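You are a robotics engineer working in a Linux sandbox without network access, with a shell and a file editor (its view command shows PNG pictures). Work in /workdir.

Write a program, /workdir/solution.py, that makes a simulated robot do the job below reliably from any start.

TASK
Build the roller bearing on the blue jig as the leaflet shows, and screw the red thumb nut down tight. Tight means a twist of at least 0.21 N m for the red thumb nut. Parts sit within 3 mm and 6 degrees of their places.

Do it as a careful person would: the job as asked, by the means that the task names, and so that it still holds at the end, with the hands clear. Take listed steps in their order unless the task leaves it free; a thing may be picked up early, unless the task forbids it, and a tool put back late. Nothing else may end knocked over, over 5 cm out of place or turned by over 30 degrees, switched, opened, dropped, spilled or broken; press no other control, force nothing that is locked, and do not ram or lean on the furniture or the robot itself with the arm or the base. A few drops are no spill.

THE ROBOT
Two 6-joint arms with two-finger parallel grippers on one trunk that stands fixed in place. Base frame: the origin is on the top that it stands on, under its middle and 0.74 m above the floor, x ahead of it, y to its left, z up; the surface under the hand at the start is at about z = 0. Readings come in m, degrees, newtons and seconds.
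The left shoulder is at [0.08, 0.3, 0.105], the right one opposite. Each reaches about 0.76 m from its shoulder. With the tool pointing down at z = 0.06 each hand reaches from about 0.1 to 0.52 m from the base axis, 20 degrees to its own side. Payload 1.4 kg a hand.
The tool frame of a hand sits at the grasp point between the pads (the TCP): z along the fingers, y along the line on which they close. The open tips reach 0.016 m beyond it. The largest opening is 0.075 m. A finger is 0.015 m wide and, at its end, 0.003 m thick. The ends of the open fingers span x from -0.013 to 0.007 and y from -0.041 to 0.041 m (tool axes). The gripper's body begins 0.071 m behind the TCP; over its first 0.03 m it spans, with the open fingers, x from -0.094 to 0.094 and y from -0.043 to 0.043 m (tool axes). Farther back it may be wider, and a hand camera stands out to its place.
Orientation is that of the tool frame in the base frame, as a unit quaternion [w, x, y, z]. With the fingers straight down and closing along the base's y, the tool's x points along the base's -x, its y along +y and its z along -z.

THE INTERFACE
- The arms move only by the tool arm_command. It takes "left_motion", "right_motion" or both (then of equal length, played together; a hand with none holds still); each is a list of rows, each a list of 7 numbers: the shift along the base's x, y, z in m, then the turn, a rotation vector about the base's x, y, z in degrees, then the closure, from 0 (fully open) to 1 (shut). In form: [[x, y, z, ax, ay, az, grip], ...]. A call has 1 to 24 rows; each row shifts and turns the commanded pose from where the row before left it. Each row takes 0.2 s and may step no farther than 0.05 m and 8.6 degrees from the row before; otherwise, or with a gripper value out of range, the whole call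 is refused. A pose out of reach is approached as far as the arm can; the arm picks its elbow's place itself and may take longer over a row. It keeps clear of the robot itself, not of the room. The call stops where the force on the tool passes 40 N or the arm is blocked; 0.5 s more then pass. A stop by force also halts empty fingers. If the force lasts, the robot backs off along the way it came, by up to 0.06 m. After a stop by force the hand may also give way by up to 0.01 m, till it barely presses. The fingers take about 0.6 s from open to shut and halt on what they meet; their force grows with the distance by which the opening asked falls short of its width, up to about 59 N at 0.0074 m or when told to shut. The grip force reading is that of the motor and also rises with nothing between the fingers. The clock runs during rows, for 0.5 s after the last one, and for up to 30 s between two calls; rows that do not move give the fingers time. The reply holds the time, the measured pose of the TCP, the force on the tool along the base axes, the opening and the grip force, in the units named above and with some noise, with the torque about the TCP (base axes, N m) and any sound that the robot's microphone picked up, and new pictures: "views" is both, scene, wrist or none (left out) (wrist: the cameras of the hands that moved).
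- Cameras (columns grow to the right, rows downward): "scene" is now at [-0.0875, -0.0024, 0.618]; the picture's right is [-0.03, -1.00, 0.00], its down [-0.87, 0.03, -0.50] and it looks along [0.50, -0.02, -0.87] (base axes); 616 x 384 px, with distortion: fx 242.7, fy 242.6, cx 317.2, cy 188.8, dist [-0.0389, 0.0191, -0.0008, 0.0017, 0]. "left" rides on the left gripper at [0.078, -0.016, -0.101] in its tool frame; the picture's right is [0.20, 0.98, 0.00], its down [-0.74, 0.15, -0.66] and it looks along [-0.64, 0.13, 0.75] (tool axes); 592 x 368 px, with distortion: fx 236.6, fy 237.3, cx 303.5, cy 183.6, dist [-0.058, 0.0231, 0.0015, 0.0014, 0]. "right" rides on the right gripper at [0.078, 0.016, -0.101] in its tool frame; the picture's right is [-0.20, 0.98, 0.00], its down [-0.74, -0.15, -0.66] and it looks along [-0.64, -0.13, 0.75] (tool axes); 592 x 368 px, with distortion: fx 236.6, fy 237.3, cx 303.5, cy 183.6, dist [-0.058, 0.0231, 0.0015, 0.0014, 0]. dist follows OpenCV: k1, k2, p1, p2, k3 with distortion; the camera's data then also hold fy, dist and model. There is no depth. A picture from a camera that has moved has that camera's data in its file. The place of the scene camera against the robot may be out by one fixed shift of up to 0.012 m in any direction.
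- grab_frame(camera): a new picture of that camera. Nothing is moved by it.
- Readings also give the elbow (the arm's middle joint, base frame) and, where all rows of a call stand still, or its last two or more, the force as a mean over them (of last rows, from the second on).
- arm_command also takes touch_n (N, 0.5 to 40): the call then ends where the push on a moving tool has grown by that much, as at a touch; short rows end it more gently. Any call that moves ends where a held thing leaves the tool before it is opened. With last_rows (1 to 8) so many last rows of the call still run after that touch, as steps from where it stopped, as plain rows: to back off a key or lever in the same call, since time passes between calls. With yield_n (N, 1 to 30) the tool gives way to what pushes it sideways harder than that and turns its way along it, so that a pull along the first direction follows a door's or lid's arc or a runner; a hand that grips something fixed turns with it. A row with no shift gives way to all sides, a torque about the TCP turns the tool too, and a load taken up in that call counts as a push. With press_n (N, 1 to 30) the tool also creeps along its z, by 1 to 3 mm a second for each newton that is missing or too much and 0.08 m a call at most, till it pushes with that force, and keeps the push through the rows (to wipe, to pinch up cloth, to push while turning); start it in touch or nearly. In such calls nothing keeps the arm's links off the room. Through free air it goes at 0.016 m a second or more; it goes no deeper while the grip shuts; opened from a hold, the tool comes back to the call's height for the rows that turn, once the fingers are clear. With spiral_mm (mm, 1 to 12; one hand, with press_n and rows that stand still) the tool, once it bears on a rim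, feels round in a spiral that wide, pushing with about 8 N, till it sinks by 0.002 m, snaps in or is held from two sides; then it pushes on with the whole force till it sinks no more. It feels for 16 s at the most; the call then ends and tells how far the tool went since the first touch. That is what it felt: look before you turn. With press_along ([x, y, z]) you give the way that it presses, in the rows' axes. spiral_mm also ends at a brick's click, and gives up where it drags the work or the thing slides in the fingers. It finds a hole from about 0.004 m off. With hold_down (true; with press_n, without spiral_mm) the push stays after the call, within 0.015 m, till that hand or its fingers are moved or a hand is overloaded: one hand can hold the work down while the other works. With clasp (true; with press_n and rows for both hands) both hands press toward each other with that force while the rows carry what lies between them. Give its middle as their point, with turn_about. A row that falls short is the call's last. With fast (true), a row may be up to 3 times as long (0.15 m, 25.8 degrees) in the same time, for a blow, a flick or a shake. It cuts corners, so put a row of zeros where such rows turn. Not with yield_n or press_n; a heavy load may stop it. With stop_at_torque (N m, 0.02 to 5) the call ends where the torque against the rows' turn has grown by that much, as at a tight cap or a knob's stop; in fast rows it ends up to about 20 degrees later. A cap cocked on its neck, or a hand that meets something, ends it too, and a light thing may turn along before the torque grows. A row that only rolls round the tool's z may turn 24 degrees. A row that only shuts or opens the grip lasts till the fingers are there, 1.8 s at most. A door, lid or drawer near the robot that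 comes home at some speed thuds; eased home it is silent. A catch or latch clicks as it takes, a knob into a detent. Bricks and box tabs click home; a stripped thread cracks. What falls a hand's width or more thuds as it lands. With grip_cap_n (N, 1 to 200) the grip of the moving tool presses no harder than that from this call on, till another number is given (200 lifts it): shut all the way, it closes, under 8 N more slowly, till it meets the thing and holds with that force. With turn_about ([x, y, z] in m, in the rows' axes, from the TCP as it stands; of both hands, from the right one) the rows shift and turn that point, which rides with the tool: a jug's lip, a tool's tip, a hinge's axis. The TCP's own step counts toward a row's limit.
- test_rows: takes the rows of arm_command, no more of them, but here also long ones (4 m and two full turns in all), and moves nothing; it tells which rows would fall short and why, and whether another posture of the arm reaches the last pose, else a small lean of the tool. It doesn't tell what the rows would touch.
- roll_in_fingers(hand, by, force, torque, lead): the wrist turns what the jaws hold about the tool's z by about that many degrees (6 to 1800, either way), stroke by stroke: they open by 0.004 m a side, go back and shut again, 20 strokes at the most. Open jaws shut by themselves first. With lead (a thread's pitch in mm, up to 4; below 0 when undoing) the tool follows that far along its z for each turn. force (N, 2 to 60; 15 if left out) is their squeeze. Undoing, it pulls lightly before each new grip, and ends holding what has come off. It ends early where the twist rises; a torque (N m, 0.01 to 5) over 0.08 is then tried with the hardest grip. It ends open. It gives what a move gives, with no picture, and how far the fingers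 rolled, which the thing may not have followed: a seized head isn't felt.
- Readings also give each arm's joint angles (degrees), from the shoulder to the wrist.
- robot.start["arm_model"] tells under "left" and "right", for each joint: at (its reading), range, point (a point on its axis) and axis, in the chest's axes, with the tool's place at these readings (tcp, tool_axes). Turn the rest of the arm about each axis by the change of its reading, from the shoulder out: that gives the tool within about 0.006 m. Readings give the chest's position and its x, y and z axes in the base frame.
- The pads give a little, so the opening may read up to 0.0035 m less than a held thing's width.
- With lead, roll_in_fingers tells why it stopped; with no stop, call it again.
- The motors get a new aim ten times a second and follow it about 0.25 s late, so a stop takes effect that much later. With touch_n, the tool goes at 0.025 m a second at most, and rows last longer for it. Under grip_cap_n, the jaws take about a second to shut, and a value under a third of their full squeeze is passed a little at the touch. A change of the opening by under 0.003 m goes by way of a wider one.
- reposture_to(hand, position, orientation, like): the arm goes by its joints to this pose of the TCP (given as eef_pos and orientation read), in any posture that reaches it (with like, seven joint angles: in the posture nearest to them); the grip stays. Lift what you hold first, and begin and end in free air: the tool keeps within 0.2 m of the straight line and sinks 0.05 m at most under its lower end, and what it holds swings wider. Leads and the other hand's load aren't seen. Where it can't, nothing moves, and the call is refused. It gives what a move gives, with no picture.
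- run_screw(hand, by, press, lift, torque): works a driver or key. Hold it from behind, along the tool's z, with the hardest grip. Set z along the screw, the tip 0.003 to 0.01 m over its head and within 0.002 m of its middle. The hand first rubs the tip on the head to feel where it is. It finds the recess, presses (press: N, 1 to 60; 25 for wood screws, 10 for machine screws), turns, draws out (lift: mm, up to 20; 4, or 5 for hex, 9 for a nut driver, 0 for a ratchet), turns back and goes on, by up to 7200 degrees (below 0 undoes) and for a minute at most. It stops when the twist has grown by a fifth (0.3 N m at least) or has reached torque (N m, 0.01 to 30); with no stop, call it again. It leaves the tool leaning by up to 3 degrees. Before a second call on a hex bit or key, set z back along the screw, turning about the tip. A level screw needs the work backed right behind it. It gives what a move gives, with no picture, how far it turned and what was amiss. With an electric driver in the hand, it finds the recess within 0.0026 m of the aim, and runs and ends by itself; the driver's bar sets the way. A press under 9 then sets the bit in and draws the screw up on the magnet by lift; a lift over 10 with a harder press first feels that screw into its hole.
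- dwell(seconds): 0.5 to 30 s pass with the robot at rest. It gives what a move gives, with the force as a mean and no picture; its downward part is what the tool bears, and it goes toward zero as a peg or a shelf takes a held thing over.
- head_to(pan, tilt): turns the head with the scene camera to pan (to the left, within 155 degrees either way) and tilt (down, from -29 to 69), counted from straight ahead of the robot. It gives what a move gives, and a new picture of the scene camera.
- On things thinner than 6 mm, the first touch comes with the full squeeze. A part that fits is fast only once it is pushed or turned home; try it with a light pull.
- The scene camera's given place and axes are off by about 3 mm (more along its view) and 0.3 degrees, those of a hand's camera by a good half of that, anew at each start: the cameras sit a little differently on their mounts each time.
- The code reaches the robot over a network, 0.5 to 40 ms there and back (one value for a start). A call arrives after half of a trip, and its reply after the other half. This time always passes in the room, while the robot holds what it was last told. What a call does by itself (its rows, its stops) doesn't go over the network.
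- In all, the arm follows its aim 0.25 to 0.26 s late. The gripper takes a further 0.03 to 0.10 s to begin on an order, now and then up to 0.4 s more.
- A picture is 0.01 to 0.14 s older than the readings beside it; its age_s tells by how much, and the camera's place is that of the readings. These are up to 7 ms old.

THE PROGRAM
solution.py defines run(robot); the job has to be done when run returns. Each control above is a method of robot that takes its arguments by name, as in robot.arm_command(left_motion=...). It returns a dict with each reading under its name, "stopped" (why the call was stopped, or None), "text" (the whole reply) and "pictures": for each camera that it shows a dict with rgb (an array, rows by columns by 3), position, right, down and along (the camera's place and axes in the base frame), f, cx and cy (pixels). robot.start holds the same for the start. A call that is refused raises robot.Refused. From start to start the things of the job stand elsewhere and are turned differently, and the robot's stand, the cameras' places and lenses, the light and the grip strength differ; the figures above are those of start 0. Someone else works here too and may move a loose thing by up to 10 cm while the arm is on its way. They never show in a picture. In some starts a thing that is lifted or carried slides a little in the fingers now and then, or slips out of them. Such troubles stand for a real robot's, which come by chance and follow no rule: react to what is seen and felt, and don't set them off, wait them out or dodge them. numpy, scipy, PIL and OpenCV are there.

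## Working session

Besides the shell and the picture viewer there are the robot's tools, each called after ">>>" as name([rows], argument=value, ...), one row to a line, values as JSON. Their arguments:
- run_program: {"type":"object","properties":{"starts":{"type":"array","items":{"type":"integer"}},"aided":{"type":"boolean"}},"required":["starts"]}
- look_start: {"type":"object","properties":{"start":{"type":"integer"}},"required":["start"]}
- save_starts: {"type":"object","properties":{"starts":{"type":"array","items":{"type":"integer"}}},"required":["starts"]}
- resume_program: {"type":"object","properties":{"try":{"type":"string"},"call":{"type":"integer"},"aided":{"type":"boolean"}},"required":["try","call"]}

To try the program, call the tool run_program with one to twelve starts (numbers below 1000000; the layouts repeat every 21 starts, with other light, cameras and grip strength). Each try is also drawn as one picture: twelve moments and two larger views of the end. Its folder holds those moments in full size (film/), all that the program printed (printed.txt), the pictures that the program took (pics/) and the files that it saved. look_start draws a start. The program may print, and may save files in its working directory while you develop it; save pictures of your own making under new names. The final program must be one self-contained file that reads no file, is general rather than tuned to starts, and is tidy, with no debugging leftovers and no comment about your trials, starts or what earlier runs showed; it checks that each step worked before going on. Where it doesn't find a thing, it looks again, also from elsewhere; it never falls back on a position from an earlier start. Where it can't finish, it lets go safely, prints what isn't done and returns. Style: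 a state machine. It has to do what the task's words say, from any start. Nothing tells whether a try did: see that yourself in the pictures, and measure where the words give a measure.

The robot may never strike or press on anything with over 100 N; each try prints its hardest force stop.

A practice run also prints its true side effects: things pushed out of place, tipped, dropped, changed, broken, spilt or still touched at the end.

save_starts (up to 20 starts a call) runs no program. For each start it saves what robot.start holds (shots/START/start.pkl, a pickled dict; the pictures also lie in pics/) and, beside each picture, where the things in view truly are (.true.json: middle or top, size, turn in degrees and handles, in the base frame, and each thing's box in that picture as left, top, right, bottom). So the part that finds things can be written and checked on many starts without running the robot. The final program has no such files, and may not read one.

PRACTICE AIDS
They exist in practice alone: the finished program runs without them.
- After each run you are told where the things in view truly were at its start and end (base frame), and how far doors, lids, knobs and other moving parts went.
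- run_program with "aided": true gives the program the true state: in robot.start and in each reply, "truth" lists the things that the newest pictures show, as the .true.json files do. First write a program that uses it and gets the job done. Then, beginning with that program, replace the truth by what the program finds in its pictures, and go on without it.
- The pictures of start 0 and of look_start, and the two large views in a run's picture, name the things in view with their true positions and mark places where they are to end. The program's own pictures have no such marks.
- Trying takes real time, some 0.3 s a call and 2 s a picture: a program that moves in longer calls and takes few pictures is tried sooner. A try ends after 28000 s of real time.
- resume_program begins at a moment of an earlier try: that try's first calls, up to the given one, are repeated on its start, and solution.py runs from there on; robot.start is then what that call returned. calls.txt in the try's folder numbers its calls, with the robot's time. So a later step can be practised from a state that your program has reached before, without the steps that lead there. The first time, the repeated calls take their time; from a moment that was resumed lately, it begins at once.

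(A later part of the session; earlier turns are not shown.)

```bash
cd /workdir && cat src/m_plan.py src/k_hand.py
```

```text
# --------------------------------------------------------------------------
# Choosing hands, grips and places
# --------------------------------------------------------------------------

CARRY_LEVEL = CLUTTER_TOP + 0.015
OVER_STUD = STUD[3] + 0.012
YAWS = np.arange(0, 360, 15) * DEG
PITCHES = np.array([0, 5, -5, 10, -10, 15, -15, 22, -22, 30, -30, 40, 50]) * DEG
PITCH_COST, DETOUR_COST, MISHAP_COST = 1 / (8 * DEG), 2.0, 2.5
LET_GO, HIGHEST_FALL = 6 * MM, 35 * MM
STRETCHED = -33 * DEG
STROKE_STEP = 8 * DEG
ALIKE = np.repeat([0.02, 20 * DEG], 3)
HOOK = np.array([-5, 4.7, 2.5]) * MM   # where the back of a shut finger bears on a ring that it draws


def park_posture(name):
    swing = SIDE[name] * 100 * DEG
    return inverse(name, Pose(arm_base(name) * [1, 1, 0] + heading(swing) * 0.28 + UP * 0.15, tool_axes(swing, 10 * DEG)))


@dataclass(eq=False)
class Stand:
    """Where a hand takes or leaves a part: the part's pose, and the posture high above."""

    pose: Pose
    above: np.ndarray
    cost: float


@dataclass(eq=False)
class Move:
    """A part's way: direct to the jig, or else to a better place on the bench."""

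    hand: Hand
    part: Part
    grip: Pose
    pick: Stand
    cost: float
    direct: bool = True


def cheapest(options):
    return min(filter(None, options), key=lambda option: option.cost, default=None)


def best_stand(hand, space, poses, grip, opening, rise, least, dislike=lambda pose: 0.0):
    """Of the poses of a part held by grip, the one that the hand serves best; None if none."""
    options, points = [], hand_points(hand.name, opening)
    for pose in poses:
        q = hand.posture(pose @ grip, exact=False)
        if q is not None:
            cramped, stretched = max(0.0, 1 - joint_room(q) / (6 * DEG)), max(0.0, STRETCHED - q[2]) / (8 * DEG)
            options.append((0.1 * q[5] ** 2 + 0.3 * cramped + stretched + dislike(pose), pose, q))
    best = None
    for cost, pose, q in sorted(options, key=lambda option: option[0]):
        if best and cost > best.cost:
            break
        tool = pose @ grip
        gap = space.gap(tool.to_world(points) + UP * np.array([0, 0.012, 0.03])[:, None, None]).min()
        cost += 2 * max(0.0, 1 - gap / (2.5 * least))
        if gap > least and (best is None or cost < best.cost):
            above = hand.raised(tool, rise, exact=False)
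            room = 0.0 if above is None else space.room(hand.eye, [q, (q + above) / 2, above], points, among_parts=True)
            if room > 3 * MM:
                best = cheapest([best, Stand(pose, above, cost + np.interp(room / MM, (3, 11, 25), (10, 2, 0)))])
    return best


def alike_poses(kind, pose):
    """The poses about its axis in which a part is as it is in this one."""
    return [pose @ Pose(R=rot_z(yaw)) for yaw in (np.arange(0, 2 * np.pi - 0.01, kind.turn) if kind.turn else YAWS)]


def overturned_grip(kind, pitch, side):
    _, beside, depth = kind.pinch
    pad = Pose((0.0, side * beside, depth if abs(pitch) > np.pi / 2 else kind.height - depth), tool_axes(0.0, pitch))
    return Pose(R=rot_z(kind.turn / 2)) @ pad @ Pose(-PAD)


def righting(kind, grip):
    """(cost, pose) of letting an overturned part go so that it falls on its foot; on its side if the hand can't get low enough."""
    options = []
    for lean in [*np.linspace(-kind.tipping, kind.tipping, 25), -np.pi / 2, np.pi / 2]:
        pose = lying(kind, rot_vec(grip.R[:, 1] * lean))
        fall = max(0.0, 5 * MM - (pose @ grip).to_world(hand_points("left", 0.0))[:, 2].min())
        options.append(((fall + HIGHEST_FALL * (abs(lean) > kind.tipping)) / MM + 5 * abs(lean), pose.shifted(UP * fall)))
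    return min(options, key=lambda option: option[0])


def grips_of(kind, edgewise=False):
    """(cost, grip) of the ways to hold a part; if edgewise, also by the edges of the pads.

    A fallen roller is taken aslant, to be stood up; if it is hemmed in, it is
    first taken from above, by its side or by its ends, to a free place.
    """
    sides = (1, -1) if kind.pinch[1] else (1,)
    if kind is FALLEN:
        return ([(cost, grip_pose(kind.pinch, pitch * DEG)) for cost, pitch in ((0, -35), (0, 40), (2, -29), (2, 33))]
                + [(12 + abs(pitch) * PITCH_COST + ahead, Pose(R=rot_z(turn)) @ grip_pose(kind.pinch + [ahead * MM, 0, 0], pitch))
                   for pitch in PITCHES[:9] for turn in (0, np.pi / 2) for ahead in (0, 4)])
    if isinstance(kind, Overturned):
        grips = [overturned_grip(kind, pitch, side) for pitch in np.arange(-175, 180, 5) * DEG for side in sides]
        return sorted(((righting(kind, grip)[0], grip) for grip in grips), key=lambda option: option[0])
    return [(abs(pitch) * PITCH_COST + abs(ahead), grip_pose(kind.pinch * [1, side, 1] + [ahead * MM, 0, 0], pitch))
            for ahead in ((0, 4, -4) if edgewise else (0,)) for pitch in PITCHES for side in sides]


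def resting_poses(kind, grip):
    """The poses in which a part may be left at the origin; a fallen roller held aslant then all but stands."""
    leans = [righting(kind, grip)[1] if isinstance(kind, Overturned) else Pose()]
    if kind is FALLEN and abs(grip.R[0, 2]) > np.sin(25.5 * DEG):
        turns = np.sign(grip.R[0, 2]) * np.array([80, 73]) * DEG
        leans = [Pose(UP * (ROLLER.height / 2 * abs(np.sin(a)) + ROLLER.radius * np.cos(a)), rot_y(a)) @ Pose(-UP * ROLLER.radius)
                 for a in turns]
    return [Pose(R=rot_z(yaw)) @ lean for lean in leans for yaw in YAWS]


def hook_pose(hand, rim, back, side):
    """The steepest pose of the shut fingers that reach over a ring's rim to draw it back; None if it is too far."""
    for pitch in np.arange(20, 66, 2) * DEG:
        R = tool_axes(np.arctan2(-back[1], -back[0]), pitch) @ rot_z(side * np.pi / 2)
        tool = Pose(rim - R @ (HOOK * [1, -np.sign(R[2, 1]), 1]), R)
        postures = [hand.posture(tool.shifted(UP * height), exact=False) for height in (0.0, 0.015)]
        if all(q is not None and q[2] > 1.9 * STRETCHED for q in postures):
            return tool
    return None


def viewing_posture(hand, place, yaw, lean, tilt, distance):
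    """The posture in which a hand's camera looks at a place; the angles, in degrees, count from the way out to it."""
    out = unit((place - arm_base(hand.name)) * [1, 1, 0])
    R = rot_vec((np.cross(out, UP) * lean + out * tilt) * DEG) @ tool_axes(np.arctan2(out[1], out[0]) + yaw * DEG)
    q = hand.posture(Pose(place - R @ hand.eye.mount.to_world(UP * distance), R), exact=False)
    return q if joint_room(q) > 3 * DEG else None


class Planner:
    """Works out how the parts get from the bench to the jig."""

    def __init__(self, bench, hands):
        self.bench, self.hands, self.mishaps = bench, hands, []

    @property
    def builder(self):
        return min(self.hands, key=lambda hand: flat_distance(arm_base(hand.name), self.bench.jig.p))

    def other(self, hand):
        return next(other for other in self.hands if other is not hand)

    def space(self, hand, fine=False, taken=None):
        """The obstacles for a hand; it works among the parts only while the other is parked."""
        space, other = self.bench.space(fine, taken), self.other(hand)
        space.add_arm(other.eye, park_posture(other.name) if fine else other.arm.q)
        return space

    def taking(self, hand, part, grip, near=None):
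        """The stand for taking a part, turned about like near if that is given; with level jaws, and unlike those that failed."""
        def dislike(pose):
            failures = sum(move.hand is hand and (np.abs((move.pick.pose @ move.grip).twist_to(pose @ grip)) < ALIKE).all()
                           for move in self.mishaps)
            return MISHAP_COST * failures + PITCH_COST * abs(pose.R[2] @ grip.R[:, 1])

        poses = alike_poses(part.kind, part.pose)
        poses = poses if near is None else [max(poses, key=lambda pose: pose.R[:, 0] @ near.R[:, 0])]
        return best_stand(hand, self.space(hand, True, part), [pose for pose in poses if abs(pose.R[2] @ grip.R[:, 1]) < 0.4], grip,
                          part.kind.widths[0], CARRY_LEVEL, 1.5 * MM if near or part.pose.p[2] else 3 * MM, dislike)

    def stroke(self, hand, grip):
        """The longest run of yaws, clockwise, through which a hand can turn the nut with a grip."""
        space, points, jig = self.space(hand, True), hand_points(hand.name, NUT.widths[0]), self.bench.jig.p
        out, runs = jig - arm_base(hand.name), [[]]
        for yaw in np.arctan2(out[1], out[0]) + np.arange(16, -17, -1) * STROKE_STEP:
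            postures = [hand.posture(Pose(jig + UP * level, rot_z(yaw)) @ grip, exact=False) for level in (NUT.seat, NUT.release)]
            if all(q is not None and q[2] > 1.5 * STRETCHED for q in postures) and space.room(hand.eye, postures[:1], points) > 8 * MM:
                runs[-1].append(yaw)
            else:
                runs.append([])
        return max(runs, key=len)

    def entering(self, hand, kind, grip):
        """The stand for building a part in; its pose is the one at which the part enters."""
        jig, place = self.bench.jig, self.bench.entry(kind)
        out = unit((place - jig.p) * [1, 1, 0]) * (kind is ROLLER)
        poses, cost = alike_poses(kind, Pose(place, rot_z(jig.yaw if kind.turn else 0.0))), 0.0
        if kind is NUT:
            stroke = self.stroke(hand, grip)
            poses, cost = [Pose(place, rot_z(yaw)) for yaw in stroke[:len(stroke) // 2]], 30 / (len(stroke) + 1)
        return best_stand(hand, self.space(hand, True), poses, grip,
                          kind.widths[2] + LET_GO, OVER_STUD - kind.entry, 1.5 * MM,
                          lambda pose: cost + 0.4 * (out @ out - pose.R[:, 0] @ out))

    def touching(self, hand, point):
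        """The stand, with its grip, at which the shut fingertips touch a point on the jig."""
        space, poses = self.space(hand, True), [Pose(point, rot_z(yaw)) for yaw in YAWS]
        for pitch in PITCHES:
            grip = grip_pose(np.zeros(3), pitch)
            stand = best_stand(hand, space, poses, grip, 0.0, max(OVER_STUD - point[2], 0.015), 1.5 * MM)
            if stand:
                return stand, grip
        raise Setback(f"the {hand.name} fingertips cannot get at the work")

    def entries(self, kind):
        """(cost, hand, grip) of the ways to build a part in, cheapest first."""
        found = []
        for hand in self.hands:
            for cost, grip in grips_of(kind):
                stand = self.entering(hand, kind, grip)
                found += [(cost + stand.cost, hand, grip)] if stand else []
        return sorted(found, key=lambda entry: entry[0])

    def direct(self, entries, parts, limit):
        """The cheapest move, under limit, of one of the parts straight to the jig."""
        best = None
        for cost, hand, grip in entries:
            for part in parts:
                pick = cost < limit and self.taking(hand, part, grip)
                if pick and cost + pick.cost < limit:
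                    best = Move(hand, part, grip, pick, cost + pick.cost)
                    limit = best.cost - 0.1
        return best

    def free_room(self, part, places):
        """How much room is left around a part that stands at each of the places."""
        shunned = [column(arm_base(name), 0.12, 0.1) for name in SIDE] + [leaflet_wedge(self.bench.leaflet, 0.07)]
        return least_gap(self.bench.solids([part]) + STAND + shunned, places * [1, 1, 0] + UP * 4 * MM) - part.kind.radius

    def leaving(self, hand, part, grip):
        """The stand at which a hand leaves a part on the bench, where the builder gets it with ease."""
        places = block(np.arange(0.12, 0.56, 0.015), np.arange(-0.6, 0.6, 0.015), [0.0])
        room = np.minimum(self.free_room(part, places), self.bench.inside(places) - part.kind.radius - 0.03)
        reach, own, way = (np.hypot(*(places - p)[:, :2].T) for p in (arm_base(self.builder.name), arm_base(hand.name), part.pose.p))
        costs = np.maximum(0, 1 - room / 0.04) * 2 + ((reach - 0.3) / 0.17) ** 4 + way
        order = [k for k in np.argsort(costs) if room[k] > 0.02 and 0.18 < reach[k] < 0.48 and own[k] < 0.7]
        space, poses, failed = self.space(hand, True, part), resting_poses(part.kind, grip), []
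        for k in order:
            if all(flat_distance(places[k], place) > 0.025 for place in failed):
                stand = best_stand(hand, space, [pose.shifted(places[k]) for pose in poses], grip,
                                   part.kind.widths[2] + LET_GO, CARRY_LEVEL, 3 * MM)
                if stand:
                    return Stand(stand.pose, stand.above, stand.cost + costs[k] - way[k])
                failed.append(places[k])
        return None

    def relay(self, part, hands):
        """The cheapest move of a part to a place from which it goes to the jig with ease."""
        best = None
        for hand in hands:
            for cost, grip in grips_of(part.kind, edgewise=True):
                pick = (best is None or cost / 4 < best.cost) and self.taking(hand, part, grip)
                stand = pick and self.leaving(hand, part, grip)
                if stand:
                    best = cheapest([best, Move(hand, part, grip, pick, cost / 4 + pick.cost + stand.cost, False)])
        return best

    def drawing(self, hand, part):
        """The tool's poses by which a hand draws a far ring toward its shoulder, as far as the way is free."""
        space, points, kind = self.space(hand, True, part), hand_points(hand.name, 0.0), part.kind
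        toward, runs = arm_base(hand.name) - part.pose.p, [[]]
        for turn, side in product((0, 15, -15, 30, -30) if kind.tube[0] > 0.02 else (), (1, -1)):
            back, tools = heading(np.arctan2(toward[1], toward[0]) + turn * DEG), []
            for place in part.pose.p + np.outer(np.arange(0, np.linalg.norm(toward) - 0.58, 0.015), back):
                tool = hook_pose(hand, place + back * kind.tube[0] + UP * kind.height, back, side)
                if (tool is None or self.free_room(part, place) < 5 * MM or self.bench.inside(place) < kind.radius
                        or space.room(hand.eye, [hand.posture(tool.shifted(UP * 0.01), exact=False)], points) < 0.01):
                    break
                tools.append(tool)
            runs.append(tools)
        return max(runs, key=len) if max(map(len, runs)) > 2 else None

    def next_move(self, busy, loose):
        """The next move of one of the loose parts; the hand that is busy brings over what it can before it makes way."""
        kind = self.bench.next_kind
        parts = [part for part in loose if part.kind is kind]
        entries = self.entries(kind)
        if not entries:
            return None
        limit = entries[0][0] + DETOUR_COST
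        mine = self.direct([entry for entry in entries if entry[1] is busy], parts, limit)
        if mine:
            return mine
        stranded = [part for part in parts if not part.brought and not self.direct(entries, [part], limit)]
        if busy is not self.builder:
            for part in stranded:
                move = self.relay(part, [busy])
                if move and move.cost < (4 if len(stranded) == len(parts) else 2):
                    return move
        stranded += [part for part in loose if part.kind.righted is kind and part not in parts]
        return (self.direct(entries, parts, limit) or next(filter(None, (self.relay(part, self.hands) for part in stranded)), None)
                or self.direct(entries, parts, np.inf))

    def sighting_postures(self, hand, count):
        """Postures from which the hand's camera sees the marks, chosen to tell most about the arm."""
        space, points, options = self.space(hand), hand_points(hand.name, FULL_OPENING), []
        for mark in self.bench.marks:
            for *angles, distance in product((-90, -45, 0, 45, 90), (0, 25), (-12, 12), (0.2, 0.29)):
                q = viewing_posture(hand, mark.pose.p, *angles, distance)
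                if q is not None and space.room(hand.eye, [q], points) > 0.025:
                    slope = hand.eye.slopes((q, np.zeros(6), NO_LOAD), mark.pose.p)[0] * Eye.DOUBT
                    options.append((q, slope / np.repeat([2 * MM * distance / 0.2, 0.5 * DEG], 3)[:, None]))
        known, chosen = np.eye(len(Eye.DOUBT)), []
        while options and len(chosen) < count:
            q, slope = options.pop(np.argmax([np.linalg.slogdet(known + s.T @ s)[1] for _, s in options]))
            known += slope.T @ slope
            chosen.append(q)
        return sorted(chosen, key=lambda q: q[5])

    def outlooks(self, start):
        """(hand, posture, place) from which the hands' cameras look at the jig from all sides and over all of the bench.

        Those near start come first.
        """
        jig, space, options = self.bench.jig.p, self.bench.space(), []
        targets = [(jig, yaw) for yaw in (-90, 0, 90)] + [(start * [1, 1, 0], yaw) for yaw in (-50, 50)]
        places = block(np.arange(0.1, 0.8, 0.16), np.arange(-0.64, 0.7, 0.16), [0.0])
        targets += [(place, (-40, 40)[k % 2]) for k, place in enumerate(places) if self.bench.inside(place) > -0.05]
        for place, yaw in targets:
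            hands = sorted(self.hands, key=lambda hand: flat_distance(arm_base(hand.name), place) - 0.1 * (hand is self.builder))
            ways = ((hand, viewing_posture(hand, place, yaw, lean, 0, distance))
                    for hand in hands for lean, distance in ((0, 0.26), (-15, 0.24), (15, 0.36)))
            options += islice(((hand, q, place) for hand, q in ways
                               if q is not None and space.room(hand.eye, [q], hand_points(hand.name, FULL_OPENING)) > 0.025), 1)
        order = [(self.builder, None, start)]
        while options:
            hand, _, last = order[-1]
            costs = [flat_distance(place, start) + flat_distance(place, last) + 0.3 * (other is not hand) for other, _, place in options]
            order.append(options.pop(np.argmin(costs)))
        return order[1:]


# --------------------------------------------------------------------------
# A hand with its camera and what it holds
# --------------------------------------------------------------------------

PAD = np.array([0.0, 0.0, 11 * MM])
MOUNT_DOUBT = np.array([1.7 * MM] * 3 + [0.17 * DEG] * 3)
WRIST_RESERVE = 1.2 * DEG
SWUNG = [1, 3, 4]


def grip_pose(pinch, pitch):
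    """The pose of the tool whose fingertips are at pinch."""
    R = tool_axes(0.0, pitch)
    lowest = ((finger_blocks(0.0)[0] - PAD) @ R.T)[:, 2].min()
    return Pose(pinch - UP * lowest - R @ PAD, R)


def part_points(kind):
    return np.vstack([circle_edge(r, z, STEEL, 12).points for r, z in
                      ((kind.radius, 0), (kind.radius / 2, 0), (kind.radius, kind.height))])


class Hand:
    """An arm, its camera and the part in its fingers.

    bias moves the calibrated pose of the tool to where the last picture put it;
    held is the pose of the part in the tool's frame.
    """

    def __init__(self, robot, name):
        self.name, self.arm = name, Arm(robot, name)
        self.told_mount = forward(name, self.arm.q).inv() @ View(robot.start["pictures"][name]).told
        self.eye = Eye(name, self.arm.q, self.told_mount)
        self.bias, self.mounts, self.bench_colour = Pose(), [], BENCH_GREEN
        self.part = self.held = None

    @property
    def tool(self):
        return self.bias @ self.eye.tool(*self.arm.state)

    @property
    def part_pose(self):
        return self.tool @ self.held

    @property
    def tip_level(self):
        return self.tool.to_world(np.vstack(finger_blocks(self.arm.opening)))[:, 2].min()

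    @property
    def foot_level(self):
        return self.part_pose.to_world(part_points(self.part.kind))[:, 2].min()

    def grips(self, kind):
        """Whether the fingers stand as they do on a part of this kind."""
        return kind.widths[1] < self.arm.opening < kind.widths[2]

    def hold(self, part, held):
        self.part, self.held = part, held
        self.arm.load = (part.kind.mass, held.to_world(UP * part.kind.height / 2)) if part else NO_LOAD

    def points(self, opening=None):
        points = hand_points(self.name, self.arm.opening if opening is None else opening)
        return np.vstack([points, self.held.to_world(part_points(self.part.kind))]) if self.part else points

    def view(self):
        """The picture that came with the last move."""
        view = View(self.arm.reply["pictures"][self.name], self.eye.camera(self.arm.state))
        colour = view.bench_colour()
        self.bench_colour = self.bench_colour if colour is None else colour
        hide_hand(view, self.eye.tool(*self.arm.state), self.arm.opening)
        return view.balance(self.bench_colour)

    def check_mount(self):
        """Measure the camera's seat on the hand by the open fingers in its picture."""
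        view, fingers = self.view(), finger_shape(self.arm.opening)
        view.pose, view.hidden = self.told_mount, view.hidden * 0
        fit = fit_outline(view, lambda eye: fingers, Pose(), MOUNT_DOUBT, pivot=view.pose.p, reaches=(6, 4, 2.5, 1.5, 1.5))
        if fit.support > 0.85:
            self.mounts.append(self.told_mount.twist_to(fit.pose.inv() @ self.told_mount))
            self.eye.first_mount = self.told_mount.nudged(np.median(self.mounts, axis=0))

    def measure_held(self, view, standing=False):
        """Measure the part in the fingers, which may still stand on the bench, and tell whether it was made out.

        A ring may sit higher or lower between the pads than thought; a roller is too small to tell that from a shift.
        """
        tool, kind, fits = self.tool, self.part.kind, []
        small = kind in ROLLERS
        for slide in (None,) if small else (None, 0, -3, 3, 6, 9):
            wide = slide is not None
            shift = [2 if wide else 1.2 if standing else 0.5] * 2 + [0.3 if small else 2 if wide else 1]
            tilt = [0.2, 0.2] if standing else [2 if kind is OUTER else 0.2, 0.3 if small else 3 if wide else 1]
            doubt = np.r_[shift, tilt, 2 if standing and kind.turn else 0.2] * np.repeat([MM, DEG], 3)
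            fit = fit_outline(view, kind.held, self.part_pose.shifted(-UP * (slide or 0) * MM), np.kron(np.eye(2), tool.R) * doubt,
                              5 * MM * wide, pivot=tool.to_world(PAD))
            fits.append((fit.support - 0.08 * wide, fit.pose))
            if fit.support > 0.9:
                break
        support, pose = max(fits, key=lambda fit: fit[0])
        if support > (0.7 if small and not standing else 0.5):
            self.held = tool.inv() @ pose
        return support > (0.47 if small else 0.62)

    def posture(self, tool, exact=True):
        """The posture that puts the tool at a pose; None if the arm cannot take it."""
        if exact:
            q = self.eye.posture(self.bias.inv() @ tool, 0, self.arm.load)
        else:
            q = inverse(self.name, self.eye.foot.inv() @ tool)
            q = None if q is None else q - self.eye.zeros
        return q if joint_room(q) > (0 if exact else WRIST_RESERVE) else None

    def raised(self, tool, height, exact=True):
        """The posture with the tool so much higher, leaning outward if the wrist needs that."""
        pad = Pose(tool.to_world(PAD))
        across = unit(np.cross(pad.p - arm_base(self.name), UP))
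        for lean in np.arange(0, 0.01 + abs(height) * 0.3 / MM, 1.5) * DEG:
            for sign in (1, -1):
                q = self.posture(pad.nudged(np.r_[UP * height, across * lean * sign]) @ pad.inv() @ tool, exact)
                if joint_room(q) > min(WRIST_RESERVE, height * 0.1 * DEG / MM):
                    return q
        return None

    def shaft(self, tool, heights, pace=GENTLE):
        """Legs along the vertical through a pose of the tool, by way of these heights above it."""
        heights = [h for a, b in zip(heights, heights[1:]) for h in np.linspace(a, b, 2 + int(abs(b - a) / 0.019))[1:]]
        legs = [(self.raised(tool, height), pace) for height in heights]
        if any(q is None for q, _ in legs):
            raise Setback(f"the {self.name} arm cannot go straight up or down there")
        return legs

    def lift(self, height):
        """Legs that lift the tool: straight up if the arm can, else by the shoulder alone."""
        try:
            return self.shaft(self.tool, [0.0, max(height, 1 * MM)])
        except Setback:
            links = self.arm.links
            return [(links + np.eye(6)[1] * height / joint_twists(self.name, links, self.tool.p)[2, 1], GENTLE)]

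    def swung(self, point, goal):
        """Turns of shoulder and wrist that bring a point that rides on the tool to goal."""
        links, turn = self.arm.links, np.zeros(6)
        start = self.eye.tool(links, 0, self.arm.load)
        local = self.tool.to_local(point)
        for _ in range(3):
            now = self.eye.tool(links + turn, 0, self.arm.load).to_world(local)
            slope = joint_twists(self.name, links + turn, now)[:3, SWUNG]
            turn[SWUNG] += np.linalg.solve(slope, goal - point - (now - start.to_world(local)))
        return turn

    def trim(self, point, goal, tolerances):
        """Bring a point to goal by shoulder, wrist pitch and wrist yaw, each within its tolerance in m.

        Returns how far the wrist had to move it.
        """
        turn, limits = self.swung(point, goal), np.full(6, np.inf)
        levers = np.linalg.norm(joint_twists(self.name, self.arm.q, point)[:3, SWUNG], axis=0)
        limits[SWUNG] = tolerances / levers
        if joint_room(self.arm.links + turn) < -1 * DEG or np.abs(turn[3:]).max() > 4 * DEG:
            raise Setback(f"the {self.name} hand is too far off its place")
        self.arm.trim(self.arm.links + turn, limits)
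        return np.linalg.norm((turn[SWUNG] * levers)[1:])
```

```bash
cd /workdir && cat src/h_arm.py src/c_fit.py; cat exp/x_drop.py exp/hook.py; cat ds.sh; cat ed.py
```

```text
# --------------------------------------------------------------------------
# Moving an arm
# --------------------------------------------------------------------------

FULL_OPENING = 0.075
PLAY = np.array([0.17, 0.05, 0.05, 0.06, 0.12, 0.18]) * DEG
DRAG = np.array([0.33, 0.1, 0.85, 0.75, 0.75, 0.65]) * DEG
DRAG_PER_TORQUE = np.array([0, 0.12, 0, 0, 0, 0]) * DEG
STIFFNESS = np.array([80, 80, 80, 10, 10, 10])
BRISK, GENTLE, SLOW = 0.045, 0.021, 0.005
BACK_OFF = np.repeat([0.025, 15 * DEG], 3)


class Setback(Exception):
    """Something did not go as planned; the job takes stock and goes on."""


class Arm:
    """One arm in terms of its motors' angles.

    Friction holds each joint short of its aim, so the aim is set ahead by a
    lead that is learnt on the way.  side tells on which side of its play each
    joint rests; goals are postures of the links, which lag by that play.
    """

    def __init__(self, robot, name):
        self.robot, self.name = robot, name
        self.reply = robot.start
        self.q = joints_of_reply(name, self.reply)
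        self.aim, self.trail, self.cornered = None, [], False
        self.side, self.load, self.grip = np.zeros(6), NO_LOAD, 0.0
        self.learnt = np.zeros((2, 6))

    @property
    def opening(self):
        return self.reply[self.name + "_gripper_width"]

    @property
    def links(self):
        return self.q - PLAY * self.side

    @property
    def state(self):
        return self.q, self.side, self.load

    def note(self, reply, passed=()):
        """Take in a reply, after a move through the postures passed."""
        self.reply = reply
        for q in list(passed) + [joints_of_reply(self.name, reply)]:
            self.side = np.clip(self.side + (q - self.q) / PLAY, -1, 1)
            self.q = q

    def lead(self, q, way):
        """How far the aim lies ahead of q for joints that go that way (1 or -1; 0 to rest)."""
        own = weight_torques(self.name, q)
        drag = DRAG + DRAG_PER_TORQUE * np.abs(own) + (self.learnt[0] - self.learnt[1]) / 2
        return way * drag + self.learnt.mean(0) - (weight_torques(self.name, q, self.load) - own) / STIFFNESS

    def learn(self, goal, way):
        miss = np.clip(goal - self.q, -0.8 * DEG, 0.8 * DEG)
        self.learnt = np.clip(self.learnt + 0.3 * miss * np.array([way > 0, way < 0]), -1.2 * DEG, 1.2 * DEG)

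    def forget_aim(self):
        """Have the aim set anew before the next move; a stop of either arm may change it."""
        self.aim = None

    def fix_aim(self):
        """Make the aim known; where the arm ran out of reach, go back along the trail."""
        self.aim = self.q + self.lead(self.q, 0)
        here = tool = forward(self.name, self.aim)
        while self.cornered and self.trail and (np.abs(here.twist_to(tool)) < BACK_OFF).all():
            self.aim = self.trail.pop()
            tool = forward(self.name, self.aim)
        self.cornered = False
        x, y, z, w = Rotation.from_matrix(tool.R).as_quat()
        self.note(self.robot.reposture_to(hand=self.name, position=tool.p.tolist(), orientation=[w, x, y, z],
                                          like=reading_of_joints(self.name, self.aim)))

    def rows(self, aims, grips=None):
        poses = [forward(self.name, q) for q in [self.aim] + aims]
        return [[*(a.twist_to(b) / np.repeat([1, DEG], 3)).tolist(), float(grip)]
                for a, b, grip in zip(poses, poses[1:], grips or [self.grip] * len(aims))]

    def reaches(self, aims):
        """Whether the robot would go through these aims; it is asked only near its own body or a joint's end."""
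        points = hand_points(self.name, self.opening)
        if arm_gap(STAND, self.name, Pose(), aims, points, slice(None)) > 0.025 and min(map(joint_room, aims)) > 0:
            return True
        return "fall short" not in self.robot.test_rows(**{self.name + "_motion": self.rows(aims[:24])})["text"]

    def send(self, aims, grips=None, passed=(), look=False, **options):
        """Play a row for each aim; raises Setback if the call ends early."""
        path, rows = [self.aim] + aims, self.rows(aims, grips)
        self.aim, self.grip = aims[-1], rows[-1][6]
        for first in range(0, len(rows), 24):
            if look and first + 24 >= len(rows):
                options["views"] = "wrist"
            reply = self.robot.arm_command(**{self.name + "_motion": rows[first:first + 24]}, **options)
            stop = reply["stopped"] or next((key for key in reply if "out of reach" in key), None)
            if stop:
                self.note(reply)
                self.trail += aims[:np.argmin(np.abs(np.array(path) - self.q).max(1))]
                self.aim, self.cornered = None, "out of reach" in stop
                raise Setback(f"the {self.name} arm stopped: {stop}")
        self.trail = self.trail[-100:] + aims
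        self.note(reply, passed)

    def rows_to(self, a, b, pace=BRISK):
        """Aims from a (left out) to b, each within the limits of a row."""
        count = 1
        while True:
            aims = [a + (b - a) * k / count for k in range(count + 1)]
            poses = [forward(self.name, q) for q in aims]
            steps = np.linalg.norm(np.reshape([p.twist_to(n) for p, n in zip(poses, poses[1:])], (-1, 2, 3)), axis=2)
            excess = (steps / [pace, 8.4 * DEG]).max()
            if excess <= 1:
                return aims[1:]
            count = max(count + 1, int(count * excess))

    def course(self, legs, settle=1, wait=False):
        """The aims for straight joint moves through legs, a list of (posture, pace); the postures passed; the joints' last way.

        After settle rows of rest the aim is drawn back, which stops all creep.
        """
        if self.aim is None:
            self.fix_aim()
        aims, passed, way, run = [self.aim] * (1 + wait), [self.q], np.zeros(6), np.zeros(6)
        for links, pace in legs:
            q = passed[-1]
            step = links - q + PLAY * np.where(way, way, self.side)
            way = np.where(np.abs(step) > 0.1 * DEG, np.sign(step), way)
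            goal = np.where(np.abs(step) > 0.1 * DEG, links + PLAY * way, q)
            run = np.where(run * (goal - q) > 0, run, 0) + goal - q
            start = q + self.lead(q, way)
            if pace < BRISK and np.abs(start - aims[-1]).max() > 1 * DEG:
                aims += self.rows_to(aims[-1], start)
            aims += self.rows_to(aims[-1], goal + self.lead(goal, way), pace)
            passed.append(goal)
        if settle:
            aims += aims[-1:] * settle + [goal + self.lead(goal, 0.2 * way)]
        return aims[1:], passed[1:], way * (np.abs(run) > 0.7 * DEG)

    def follow(self, legs, opening=None, settle=1, look=False, open_first=False):
        aims, passed, way = self.course(legs, settle, open_first)
        self.send(aims, None if opening is None else [1 - opening / FULL_OPENING] * len(aims), passed[:-1], look)
        return passed[-1], way

    def trim(self, links, tolerance):
        """Inch the joints toward links till each is within its tolerance; they move in jerks."""
        push, last, rest = np.zeros(6), np.zeros(6), self.q
        for _ in range(8):
            way = np.sign(links - self.links) * (np.abs(links - self.links) > tolerance)
            if not way.any():
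                break
            push = np.where(way == last, push + 0.1 * DEG, -0.05 * DEG)
            goal, last = np.where(way, links + PLAY * way, np.where(np.isinf(tolerance), rest, self.q)), way
            aim = goal + self.lead(goal, way) + way * push
            if not self.reaches([aim]):
                break
            self.send([aim, aim, goal + self.lead(goal, 0)])

    def set_opening(self, opening, look=False):
        self.send([self.aim], [1 - opening / FULL_OPENING], look=look)


# --------------------------------------------------------------------------
# Fitting outlines to pictures
# --------------------------------------------------------------------------


class Outline:
    """Edge points of a body, the way along the edge and out of it at each, and a
    cue: the colour weights by which the inside should exceed the outside, or
    zeros if any change of colour will do."""

    def __init__(self, points, along, out, cue):
        self.points = np.asarray(points, float).reshape(-1, 3)
        self.along, self.out, self.cue = (np.broadcast_to(a, self.points.shape) for a in (along, out, cue))

    def fields(self):
        return self.points, self.along, self.out, self.cue

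    def __add__(self, other):
        return joined([self, other])

    def __getitem__(self, keep):
        return Outline(*(a[keep] for a in self.fields()))

    def __len__(self):
        return len(self.points)

    def cued(self, cue):
        return Outline(self.points, self.along, self.out, cue)

    def moved(self, pose):
        return Outline(pose.to_world(self.points), self.along @ pose.R.T, self.out @ pose.R.T, self.cue)


def joined(outlines):
    return Outline(*(np.vstack(parts) for parts in zip(*(outline.fields() for outline in outlines))))


def circle_edge(radius, z, cue, count, bore=False, start=0.0, span=2 * np.pi):
    a = start + (np.arange(count) + 0.5) * span / count
    out = np.c_[np.cos(a), np.sin(a), 0 * a]
    return Outline(out * radius + UP * z, np.cross(UP, out), -out if bore else out, cue)


def line_edge(a, b, out, cue, count):
    a, b = np.array(a, float), np.array(b, float)
    return Outline(a + np.outer((np.arange(count) + 0.5) / count, b - a), unit(b - a), np.array(out, float), cue)


def behind(points, eye, tube, margin=0.0):
    """Which points a tube (bore, radius, foot, top) about the z axis hides from the eye."""
    bore, radius, foot, top = tube
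    d = eye - points
    dz = np.where(np.abs(d[:, 2]) < 1e-9, 1e-9, d[:, 2])
    ends = np.sort(np.c_[foot - margin - points[:, 2], top + margin - points[:, 2]] / dz[:, None], axis=1).clip(0, 1)
    nearest = -(points[:, :2] * d[:, :2]).sum(1) / ((d[:, :2] ** 2).sum(1) + 1e-12)
    steps = np.c_[ends, np.clip(nearest, ends[:, 0], ends[:, 1])]
    r = np.linalg.norm(points[:, None, :2] + steps[..., None] * d[:, None, :2], axis=2)
    return (ends[:, 1] > ends[:, 0]) & (r[:, 2] < radius + margin) & (r.max(1) > bore - margin)


def in_picture(view, edges):
    """Pixels and outward normals of edges that are given in the base frame."""
    pixels = view.project(edges.points)
    along = unit(view.project(edges.points + 1e-4 * edges.along) - pixels)
    normal = np.c_[along[:, 1], -along[:, 0]]
    out = view.project(edges.points + 1e-4 * edges.out) - pixels
    return pixels, normal * np.where((normal * out).sum(1) < 0, -1, 1)[:, None]


def contrast(step, cue):
    return np.where(cue.any(-1), (step * cue).sum(-1), 0.6 * np.linalg.norm(step, axis=-1))


def edge_steps(view, pixels, normal, cue, reach):
    """Where along each normal the cued colour step lies, and how strong it is."""
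    pitch = 0.25
    along = np.arange(-reach - 1, reach + 1.01, pitch)
    colour = view.sample(pixels[:, None] + normal[:, None] * along[None, :, None], True)
    step, along = contrast(colour[:, :-6] - colour[:, 6:], cue[:, None]), along[3:-3]
    peak = (step[:, 1:-1] >= step[:, :-2]) & (step[:, 1:-1] > step[:, 2:])
    k = (np.where(peak, step[:, 1:-1], 0) * (1 - 0.4 * (along[1:-1] / reach) ** 2)).argmax(1) + 1
    rows = np.arange(len(k))
    a, b, c = step[rows, k - 1], step[rows, k], step[rows, k + 1]
    shift = np.clip((a - c) / np.minimum(2 * (a - 2 * b + c), -1e-9), -1, 1)
    return along[k] + pitch * shift, np.where(peak[rows, k - 1], b, 0)


FAINT_STEP, CLEAR_STEP = 0.025, 0.10


def match_scores(view, edges, shifts, gap=1.2):
    """How well edges in the base frame match the picture after each of the shifts."""
    normal = in_picture(view, edges)[1] * gap
    pixels = view.project(edges.points[None] + shifts[:, None])
    step = contrast(view.sample(pixels - normal) - view.sample(pixels + normal), edges.cue)
    seen = view.shows(pixels)
    return (np.tanh(step / CLEAR_STEP) * seen).sum(1) / np.maximum(seen.sum(1), 0.5 * len(edges))


def grid_shifts(radius, pitch, a=(1.0, 0, 0), b=(0, 1.0, 0)):
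    steps = np.arange(-np.ceil(radius / pitch), np.ceil(radius / pitch) + 1) * pitch
    i, j = (g.ravel() for g in np.meshgrid(steps, steps))
    keep = np.hypot(i, j) <= radius + 0.5 * pitch
    return np.outer(i[keep], a) + np.outer(j[keep], b)


@dataclass(eq=False)
class Fit:
    """A body's pose as pictures show it; support is the share of its visible
    edges that were found, information the weight of the twist about pivot."""

    pose: Pose
    support: float = 0.0
    count: int = 0
    information: np.ndarray = None


def outline_in(view, shape, body, covers):
    """The edges of a body, in the base frame, that none of the covers, each (pose, tube), hides from a view."""
    edges = shape(body.to_local(view.pose.p)).moved(body)
    for frame, tube in covers:
        edges = edges[~behind(frame.to_local(edges.points), frame.to_local(view.pose.p), tube, 1.5 * MM)]
    return edges


def measure_edges(view, edges, reach):
    """The edge points that a view shows, how many pixels off and how strong each is, and how a shift moves it; or None."""
    edges = edges[view.shows(view.project(edges.points))]
    if len(edges) < 6:
        return None
    pixels, normal = in_picture(view, edges)
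    pull = np.stack([((view.project(edges.points + 1e-5 * e) - pixels) * normal).sum(1) / 1e-5 for e in np.eye(3)], 1)
    return (edges.points, *edge_steps(view, pixels, normal, edges.cue, reach), pull)


def fit_outline(view, shape, pose, spread, search=0.0, pivot=None, covers=(), reaches=(3, 2, 1.5, 1.5), slack=0.0, others=()):
    """Fit shape (eye -> Outline, in the body's frame) to a view and maybe others, starting at pose.

    spread holds the doubt about that pose (shift, then turn about pivot, in the
    base frame, or a matrix whose columns are the doubtful twists); search is
    how far to look sideways first; slack is how far an edge may seem to lie
    from its place, as a chamfer does.
    """
    pivot = Pose(pose.p if pivot is None else pivot)
    spread = np.diag(spread) if np.ndim(spread) == 1 else spread
    edges, shift = outline_in(view, shape, pose, covers), np.zeros(3)
    if search and len(edges) >= 6:
        pixel = np.linalg.norm(edges.points.mean(0) - view.pose.p) / view.focal[0]
        shifts = grid_shifts(search, max(pixel, search / 25))
        scores = match_scores(view, edges[::1 + len(edges) // 150], shifts)
        shift = shifts[np.argmax(scores - 0.1 * (shifts ** 2).sum(1) / search ** 2)]
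    x = np.linalg.lstsq(spread, np.r_[shift, 0, 0, 0], rcond=1e-6)[0]
    for reach in reaches:
        body = pivot.nudged(spread @ x) @ pivot.inv() @ pose
        measured = list(filter(None, (measure_edges(each, outline_in(each, shape, body, covers), reach) for each in (view, *others))))
        if not measured:
            return Fit(pose)
        points, offset, strength, pull = map(np.concatenate, zip(*measured))
        trust = np.clip((strength - FAINT_STEP) / (CLEAR_STEP - FAINT_STEP), 0, 1)
        slope = np.c_[pull, np.cross(points - pivot.p - (spread @ x)[:3], pull)]
        jacobian, step = slope @ spread, np.zeros(len(x))
        noise = 0.25 * np.sqrt(max(1.0, len(points) / 30))
        for width in (reach, reach / 2, 0.5, 0.4):
            weight = trust / (1 + ((offset - jacobian @ step) / width) ** 2) / noise ** 2
            step = np.linalg.solve(jacobian.T @ (weight[:, None] * jacobian) + np.eye(len(x)),
                                   jacobian.T @ (weight * offset) - x)
        x = x + step
    found = (strength > FAINT_STEP) & (np.abs(offset - jacobian @ step) < np.maximum(0.8, slack * np.linalg.norm(pull, axis=1)))
    return Fit(pivot.nudged(spread @ x) @ pivot.inv() @ pose, float(found.mean()), int(found.sum()),
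               slope.T @ (weight[:, None] * slope))

# ---- practice only: drop parts near the jig ----
_X = {'done': set(), 'rng': None, 'searches': 0}
FAKE_ROLLERS = True
_carry0, _built0, _search0 = Job.carry, Job.built_in, Job.search
def _carry(self):
    hand, kind = self.hand, self.hand.part.kind
    if _X['rng'] is None:
        _X['rng'] = np.random.default_rng(int(abs(sum(self.robot.start['left_eef_pos']) + 7 * sum(self.robot.start['right_eef_pos'])) * 1e4))
        order = [INNER, CAGE, OUTER, ANGLE, DISC, NUT]
        _X['done'] = {k.name for k in order[:_X['rng'].integers(0, 4)]} | {'roller'}
    rng = _X['rng']
    if kind.name in _X['done']: return _carry0(self)
    _X['done'].add(kind.name)
    self.stand = self.planner.entering(hand, kind, hand.held.inv()) or self.planner.entering(hand, kind, self.move.grip)
    arm = hand.arm; aims, passed, way = arm.course(self.lift_to(self.stand), 2)
    d = [flat_distance((hand.eye.tool(q, 0, arm.load) @ hand.held).p, self.bench.jig.p) for q in aims]
    want = 0 if rng.random() < 0.35 else rng.uniform(0.0, 0.07)
    k = len(aims) - 1 if want == 0 else next((i for i, x in enumerate(d) if x < want), len(aims) - 3)
    op = max(0.0, 1 - (arm.opening + 0.014) / FULL_OPENING)
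    grips = [1.0] * k + [op] * (len(aims) - k)
    log('DROP', kind.name, 'want %.0f' % (want * 1e3), 'row', k, 'of', len(aims), np.round(np.array(d[max(0, k - 2):k + 2]) * 1e3))
    arm.send(aims[:k + 3] + [aims[:k + 3][-1]] * 2, grips[:k + 3] + [op] * 2)
    arm.set_opening(0.0)
    raise Setback('slipped out (practice)')
def _built(self, pose):
    r = _built0(self, pose); _X['searches'] = 0
    if FAKE_ROLLERS and len(self.bench.built) == 2:
        for k in range(12): self.bench.built.append(Part(ROLLER, Pose(self.bench.seat(ROLLER))))
    return r
def _search(self):
    _X['searches'] += 1
    return _search0(self) if _X['searches'] < 15 else log('GAVE UP SEARCH')
_carry.__name__, _search.__name__ = 'carry', 'search'
Job.carry, Job.built_in, Job.search = _carry, _built, _search


# ======================= development hook (not part of the final program) =======================
import io, os, pickle, sys, time, traceback
np.set_printoptions(precision=2, suppress=True, linewidth=200)
_G = globals()
_LOG = open('trace.txt', 'w')
_S = {'calls': 0, 'robot': None, 'job': None, 'views': 0, 'reply': None, 'fits': [], 'state': ''}
def log(*a):
    r = _S['reply']; print(f"[{_S['calls']:3d} {r['time_s'] if r else 0:6.1f}]", *a, file=_LOG, flush=True)
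class _Pk(pickle.Pickler):
    def persistent_id(self, o):
        if o is _S['robot']: return 'robot'
        if isinstance(o, (type, type(log), Kind)):
            for k, v in _G.items():
                if v is o and getattr(o, '__module__', __name__) == __name__: return k
        if isinstance(o, dict) and 'pictures' in o and o is not _S['reply']: return ('small', {k: v for k, v in o.items() if k not in ('pictures', 'truth', 'text')})
class _Up(pickle.Unpickler):
    def persistent_load(self, k): return _S['robot'] if k == 'robot' else k[1] if isinstance(k, tuple) else _G[k]
class _Robot:
    def __init__(self, r): self._r = r; self.start = r.start; self.Refused = r.Refused
    def __getattr__(self, name):
        f = getattr(self._r, name)
        def call(*a, **k):
            t = time.time(); r = f(*a, **k); _S['calls'] += 1
            if 'time_s' in r: _S['reply'] = r
            h = k.get('hand') or ('left' if 'left_motion' in k else 'right' if 'right_motion' in k else None)
            if h and h + '_eef_pos' in r:
                log('   ', name, h, len(k.get(h + '_motion', [])), 'p', np.array(r[h + '_eef_pos']) * 1e3, 'w %.1f' % (r[h + '_gripper_width'] * 1e3), 'F', r[h + '_ft_force'], 'T', r[h + '_ft_torque'][2],
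                    *(['STOP', r['stopped']] if r.get('stopped') else []), *[(x, r[x]) for x in r if 'sound' in x or 'heard' in x], '%.1fs' % (time.time() - t))
            else: log('   ', name, k)
            return r
        return call
def _wrap(cls, name, after=None, before=None):
    f = getattr(cls, name) if cls else _G[name]
    def g(*a, **k):
        b = before(*a, **k) if before else None
        r = f(*a, **k)
        if after: after(r, b, *a, **k)
        return r
    g.__name__ = name
    setattr(cls, name, g) if cls else _G.__setitem__(name, g)
def _fit(r, b, view, shape, pose, *a, **k):
    who = sys._getframe(2).f_code.co_name
    if who == 'check_mount' and _S['calls'] or who == 'fit_tumbled' and len(a[-1]): return
    if who in ('fit_part', 'find_slab', 'find_leaflet') and not (who == 'fit_part' and sys._getframe(3).f_code.co_name == 'refresh' and _S['job'].move and flat_distance(pose.p, _S['job'].move.part.pose.p) < 0.005): return
    d = pose.twist_to(r.pose); nm = getattr(shape, '__name__', 'filled_cage')
    if r.count or who != 'sight': log('      fit', who, nm, 'sup %.2f n %d' % (r.support, r.count), 'd', d[:3] * 1e3, d[3:] / DEG)
    view.__dict__.setdefault('fits', []).append((who, nm, pose, r.pose, view.pose, r.support))
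def _flush():
    for n, view, extra in _S['fits']:
        with open(f'view{n:03d}.pkl', 'wb') as f:
            d = {k: v for k, v in view.__dict__.items() if k not in ('raw', 'rgb', 'hidden')}
            d['raw8'] = cv2.imencode('.png', (view.raw * 255).round().astype(np.uint8))[1]; d['hid8'] = cv2.imencode('.png', view.hidden)[1]
            d['gain'] = view.rgb.sum((0, 1)) / view.raw.sum((0, 1)); d.update(extra); _Pk(f).dump(d)
    _S['fits'] = []
def _look(view, b, job, *a, **k):
    h = job.hand; n = _S['calls']; _flush()
    _S['fits'].append((n, view, dict(hand=h.name, state=h.arm.state, tool=h.tool, held=h.held, kind=h.part and h.part.kind, jig=job.bench.jig, opening=h.arm.opening, phase=_S['state'],
                                     built=[(p.kind, p.pose) for p in job.bench.built], truth=_S['reply'].get('truth'))))
    m = h.eye.tool(*h.arm.state).twist_to(h.tool); log('      look bias', m[:3] * 1e3, m[3:] / DEG)
def _swung(r, b, hand, point, goal):
    log('      swung', r[[1, 3, 4]] / DEG, 'part-goal', (point - goal) * 1e3, *(['tilt', hand.part_pose.R[:2, 2] / DEG] if hand.part else []), 'q', hand.arm.q / DEG)
def _follow(r, b, arm, legs, *a, **k):
    with open('follow.pkl', 'ab') as f: pickle.dump((_S['state'], arm.name, r, arm.q, arm.load, arm.learnt, k.get('settle', a[1] if len(a) > 1 else 1), legs[-1][1], arm.lead(*r)), f)
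    log('      miss', (arm.links - legs[-1][0]) / DEG, 'mm', (forward(arm.name, arm.links).p - forward(arm.name, legs[-1][0]).p) * 1e3)
def _trim(r, b, arm, links, tol): log('      trim miss', ((arm.links - links) / DEG)[[1, 3, 4]])
def _move(m, b, *a):
    log('   move', m and (m.hand.name, m.part.kind.name, m.part.pose.p * 1e3, 'pitch %.0f' % (np.arcsin(m.grip.R[0, 2]) / DEG), 'cost %.2f' % m.cost, 'q', m.pick.above / DEG, 'direct', m.direct), 'cpu %.1f' % (time.process_time() - b))
def _hold(r, b, hand, view, standing=False):
    held = hand.held; log('      held', r, held.p * 1e3, held.R[:, 2] / DEG, 'vs plan', (held @ _S['job'].move.grip).p * 1e3)
_NAME = {'inner ring': 'ribbed inner ring', 'cage': 'brass cage', 'outer ring': 'wide outer ring', 'angle ring': 'thin angle ring', 'clamp disc': 'clamp disc', 'thumb nut': 'red thumb nut'}
def _true(kind):
    t = _S['reply'].get('truth') or []
    return [((np.array(x['centre']) * 1e3).round(), x['tilt']) for x in (t['things'] if isinstance(t, dict) else t) if x['name'] == _NAME.get(kind.righted.name)]
def _known(r, b, bench, *a):
    k = bench.next_kind
    if k is not ROLLER: log('   KNOWN', [(p.kind.name, p.tumbled, (p.pose.to_world(UP * k.height / 2) * 1e3).round(), round(p.pose.tilt / DEG), round(p.merit, 2)) for p in bench.loose if p.kind.righted is k], 'true', _true(k))
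_wrap(Bench, 'hunt', _known); _wrap(Bench, 'check_way_up', _known)
_wrap(None, 'fit_outline', _fit); _wrap(Job, 'look', _look); _wrap(Hand, 'swung', _swung); _wrap(Arm, 'follow', _follow); _wrap(Arm, 'trim', _trim)
_wrap(Planner, 'next_move', _move, lambda *a: time.process_time()); _wrap(Hand, 'measure_held', _hold)
def _state(name):
    f = getattr(Job, name)
    def g(self):
        _flush(); _S['state'] = name; b = self.bench
        log('==', name, len(b.built) if b else '', *([[(p.kind.name[:3], *(p.pose.p[:2] * 1e3).round().astype(int).tolist()) for p in b.loose]] if b and _S.get('last') == 'survey' else []))
        if name == 'choose' and b.built: log('   built', [(p.kind.name[:3], p.pose.p[:2] * 1e3, round(p.pose.yaw / DEG, 1)) for p in b.built[:2]], 'jig', b.jig.p * 1e3, round(b.jig.yaw / DEG, 1))
        _S['last'] = name
        if name in SAVE:
            with open(f"job{_S['calls']:03d}.pkl", 'wb') as fh: _Pk(fh).dump((self, name, _S['calls']))
        if STOP and STOP(self, name) or not RESUME and _S['reply']['time_s'] > 2100: log('hook stop'); return None
        return f(self)
    g.__name__ = name; setattr(Job, name, g)
_src = open(__file__).read() if '__file__' in _G else ''
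for _n in STATES: _state(_n)
_print = print
def print(*a, **k):
    if 'file' not in k: log('PRINT', *a)
    _print(*a, **k)
def run(robot):
    _S['robot'] = robot = _Robot(robot); _S['reply'] = robot.start
    try:
        if RESUME:
            job, name, _S['calls'] = _Up(open(RESUME, 'rb')).load()
            if 'PATCH' in _G: PATCH(job)
            name = RESUME_STATE or name
        else: job, name = Job(robot), 'begin'
        _S['job'] = job; job.run(getattr(job, name))
    except Exception:
        log(traceback.format_exc()); _print(traceback.format_exc()[-900:])
    _flush(); log('end'); _print('calls', _S['calls'], 'built', len(_S['job'].bench.built))
python3 sum.py $(ls runs | grep ^$1) | grep -v '^ *\(2\|3\|4\|5\|6\|7\|8\|9\|10\|11\|12\|13\) ' | sed 's/Setback: slipped out (practice)/DROP/g; s/  search@[0-9]*/ S/g; s/  recover@[0-9]*//g' | cut -c1-${2:-600}
def sub(f,a,b,n=1):
    f='/workdir/'+(f if '.' in f else 'src/'+f+'.py'); s=open(f).read(); assert a in s,(f,a); open(f,'w').write(s.replace(a,b) if n==0 else s.replace(a,b,n))
def block(f,a,b,new):
    """replace from the start of a up to (not including) the next b; b=None: to the end"""
    f='/workdir/'+(f if '.' in f else 'src/'+f+'.py'); s=open(f).read(); i=s.index(a); j=len(s) if b is None else s.index(b,i+len(a)); open(f,'w').write(s[:i]+new+s[j:])
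```

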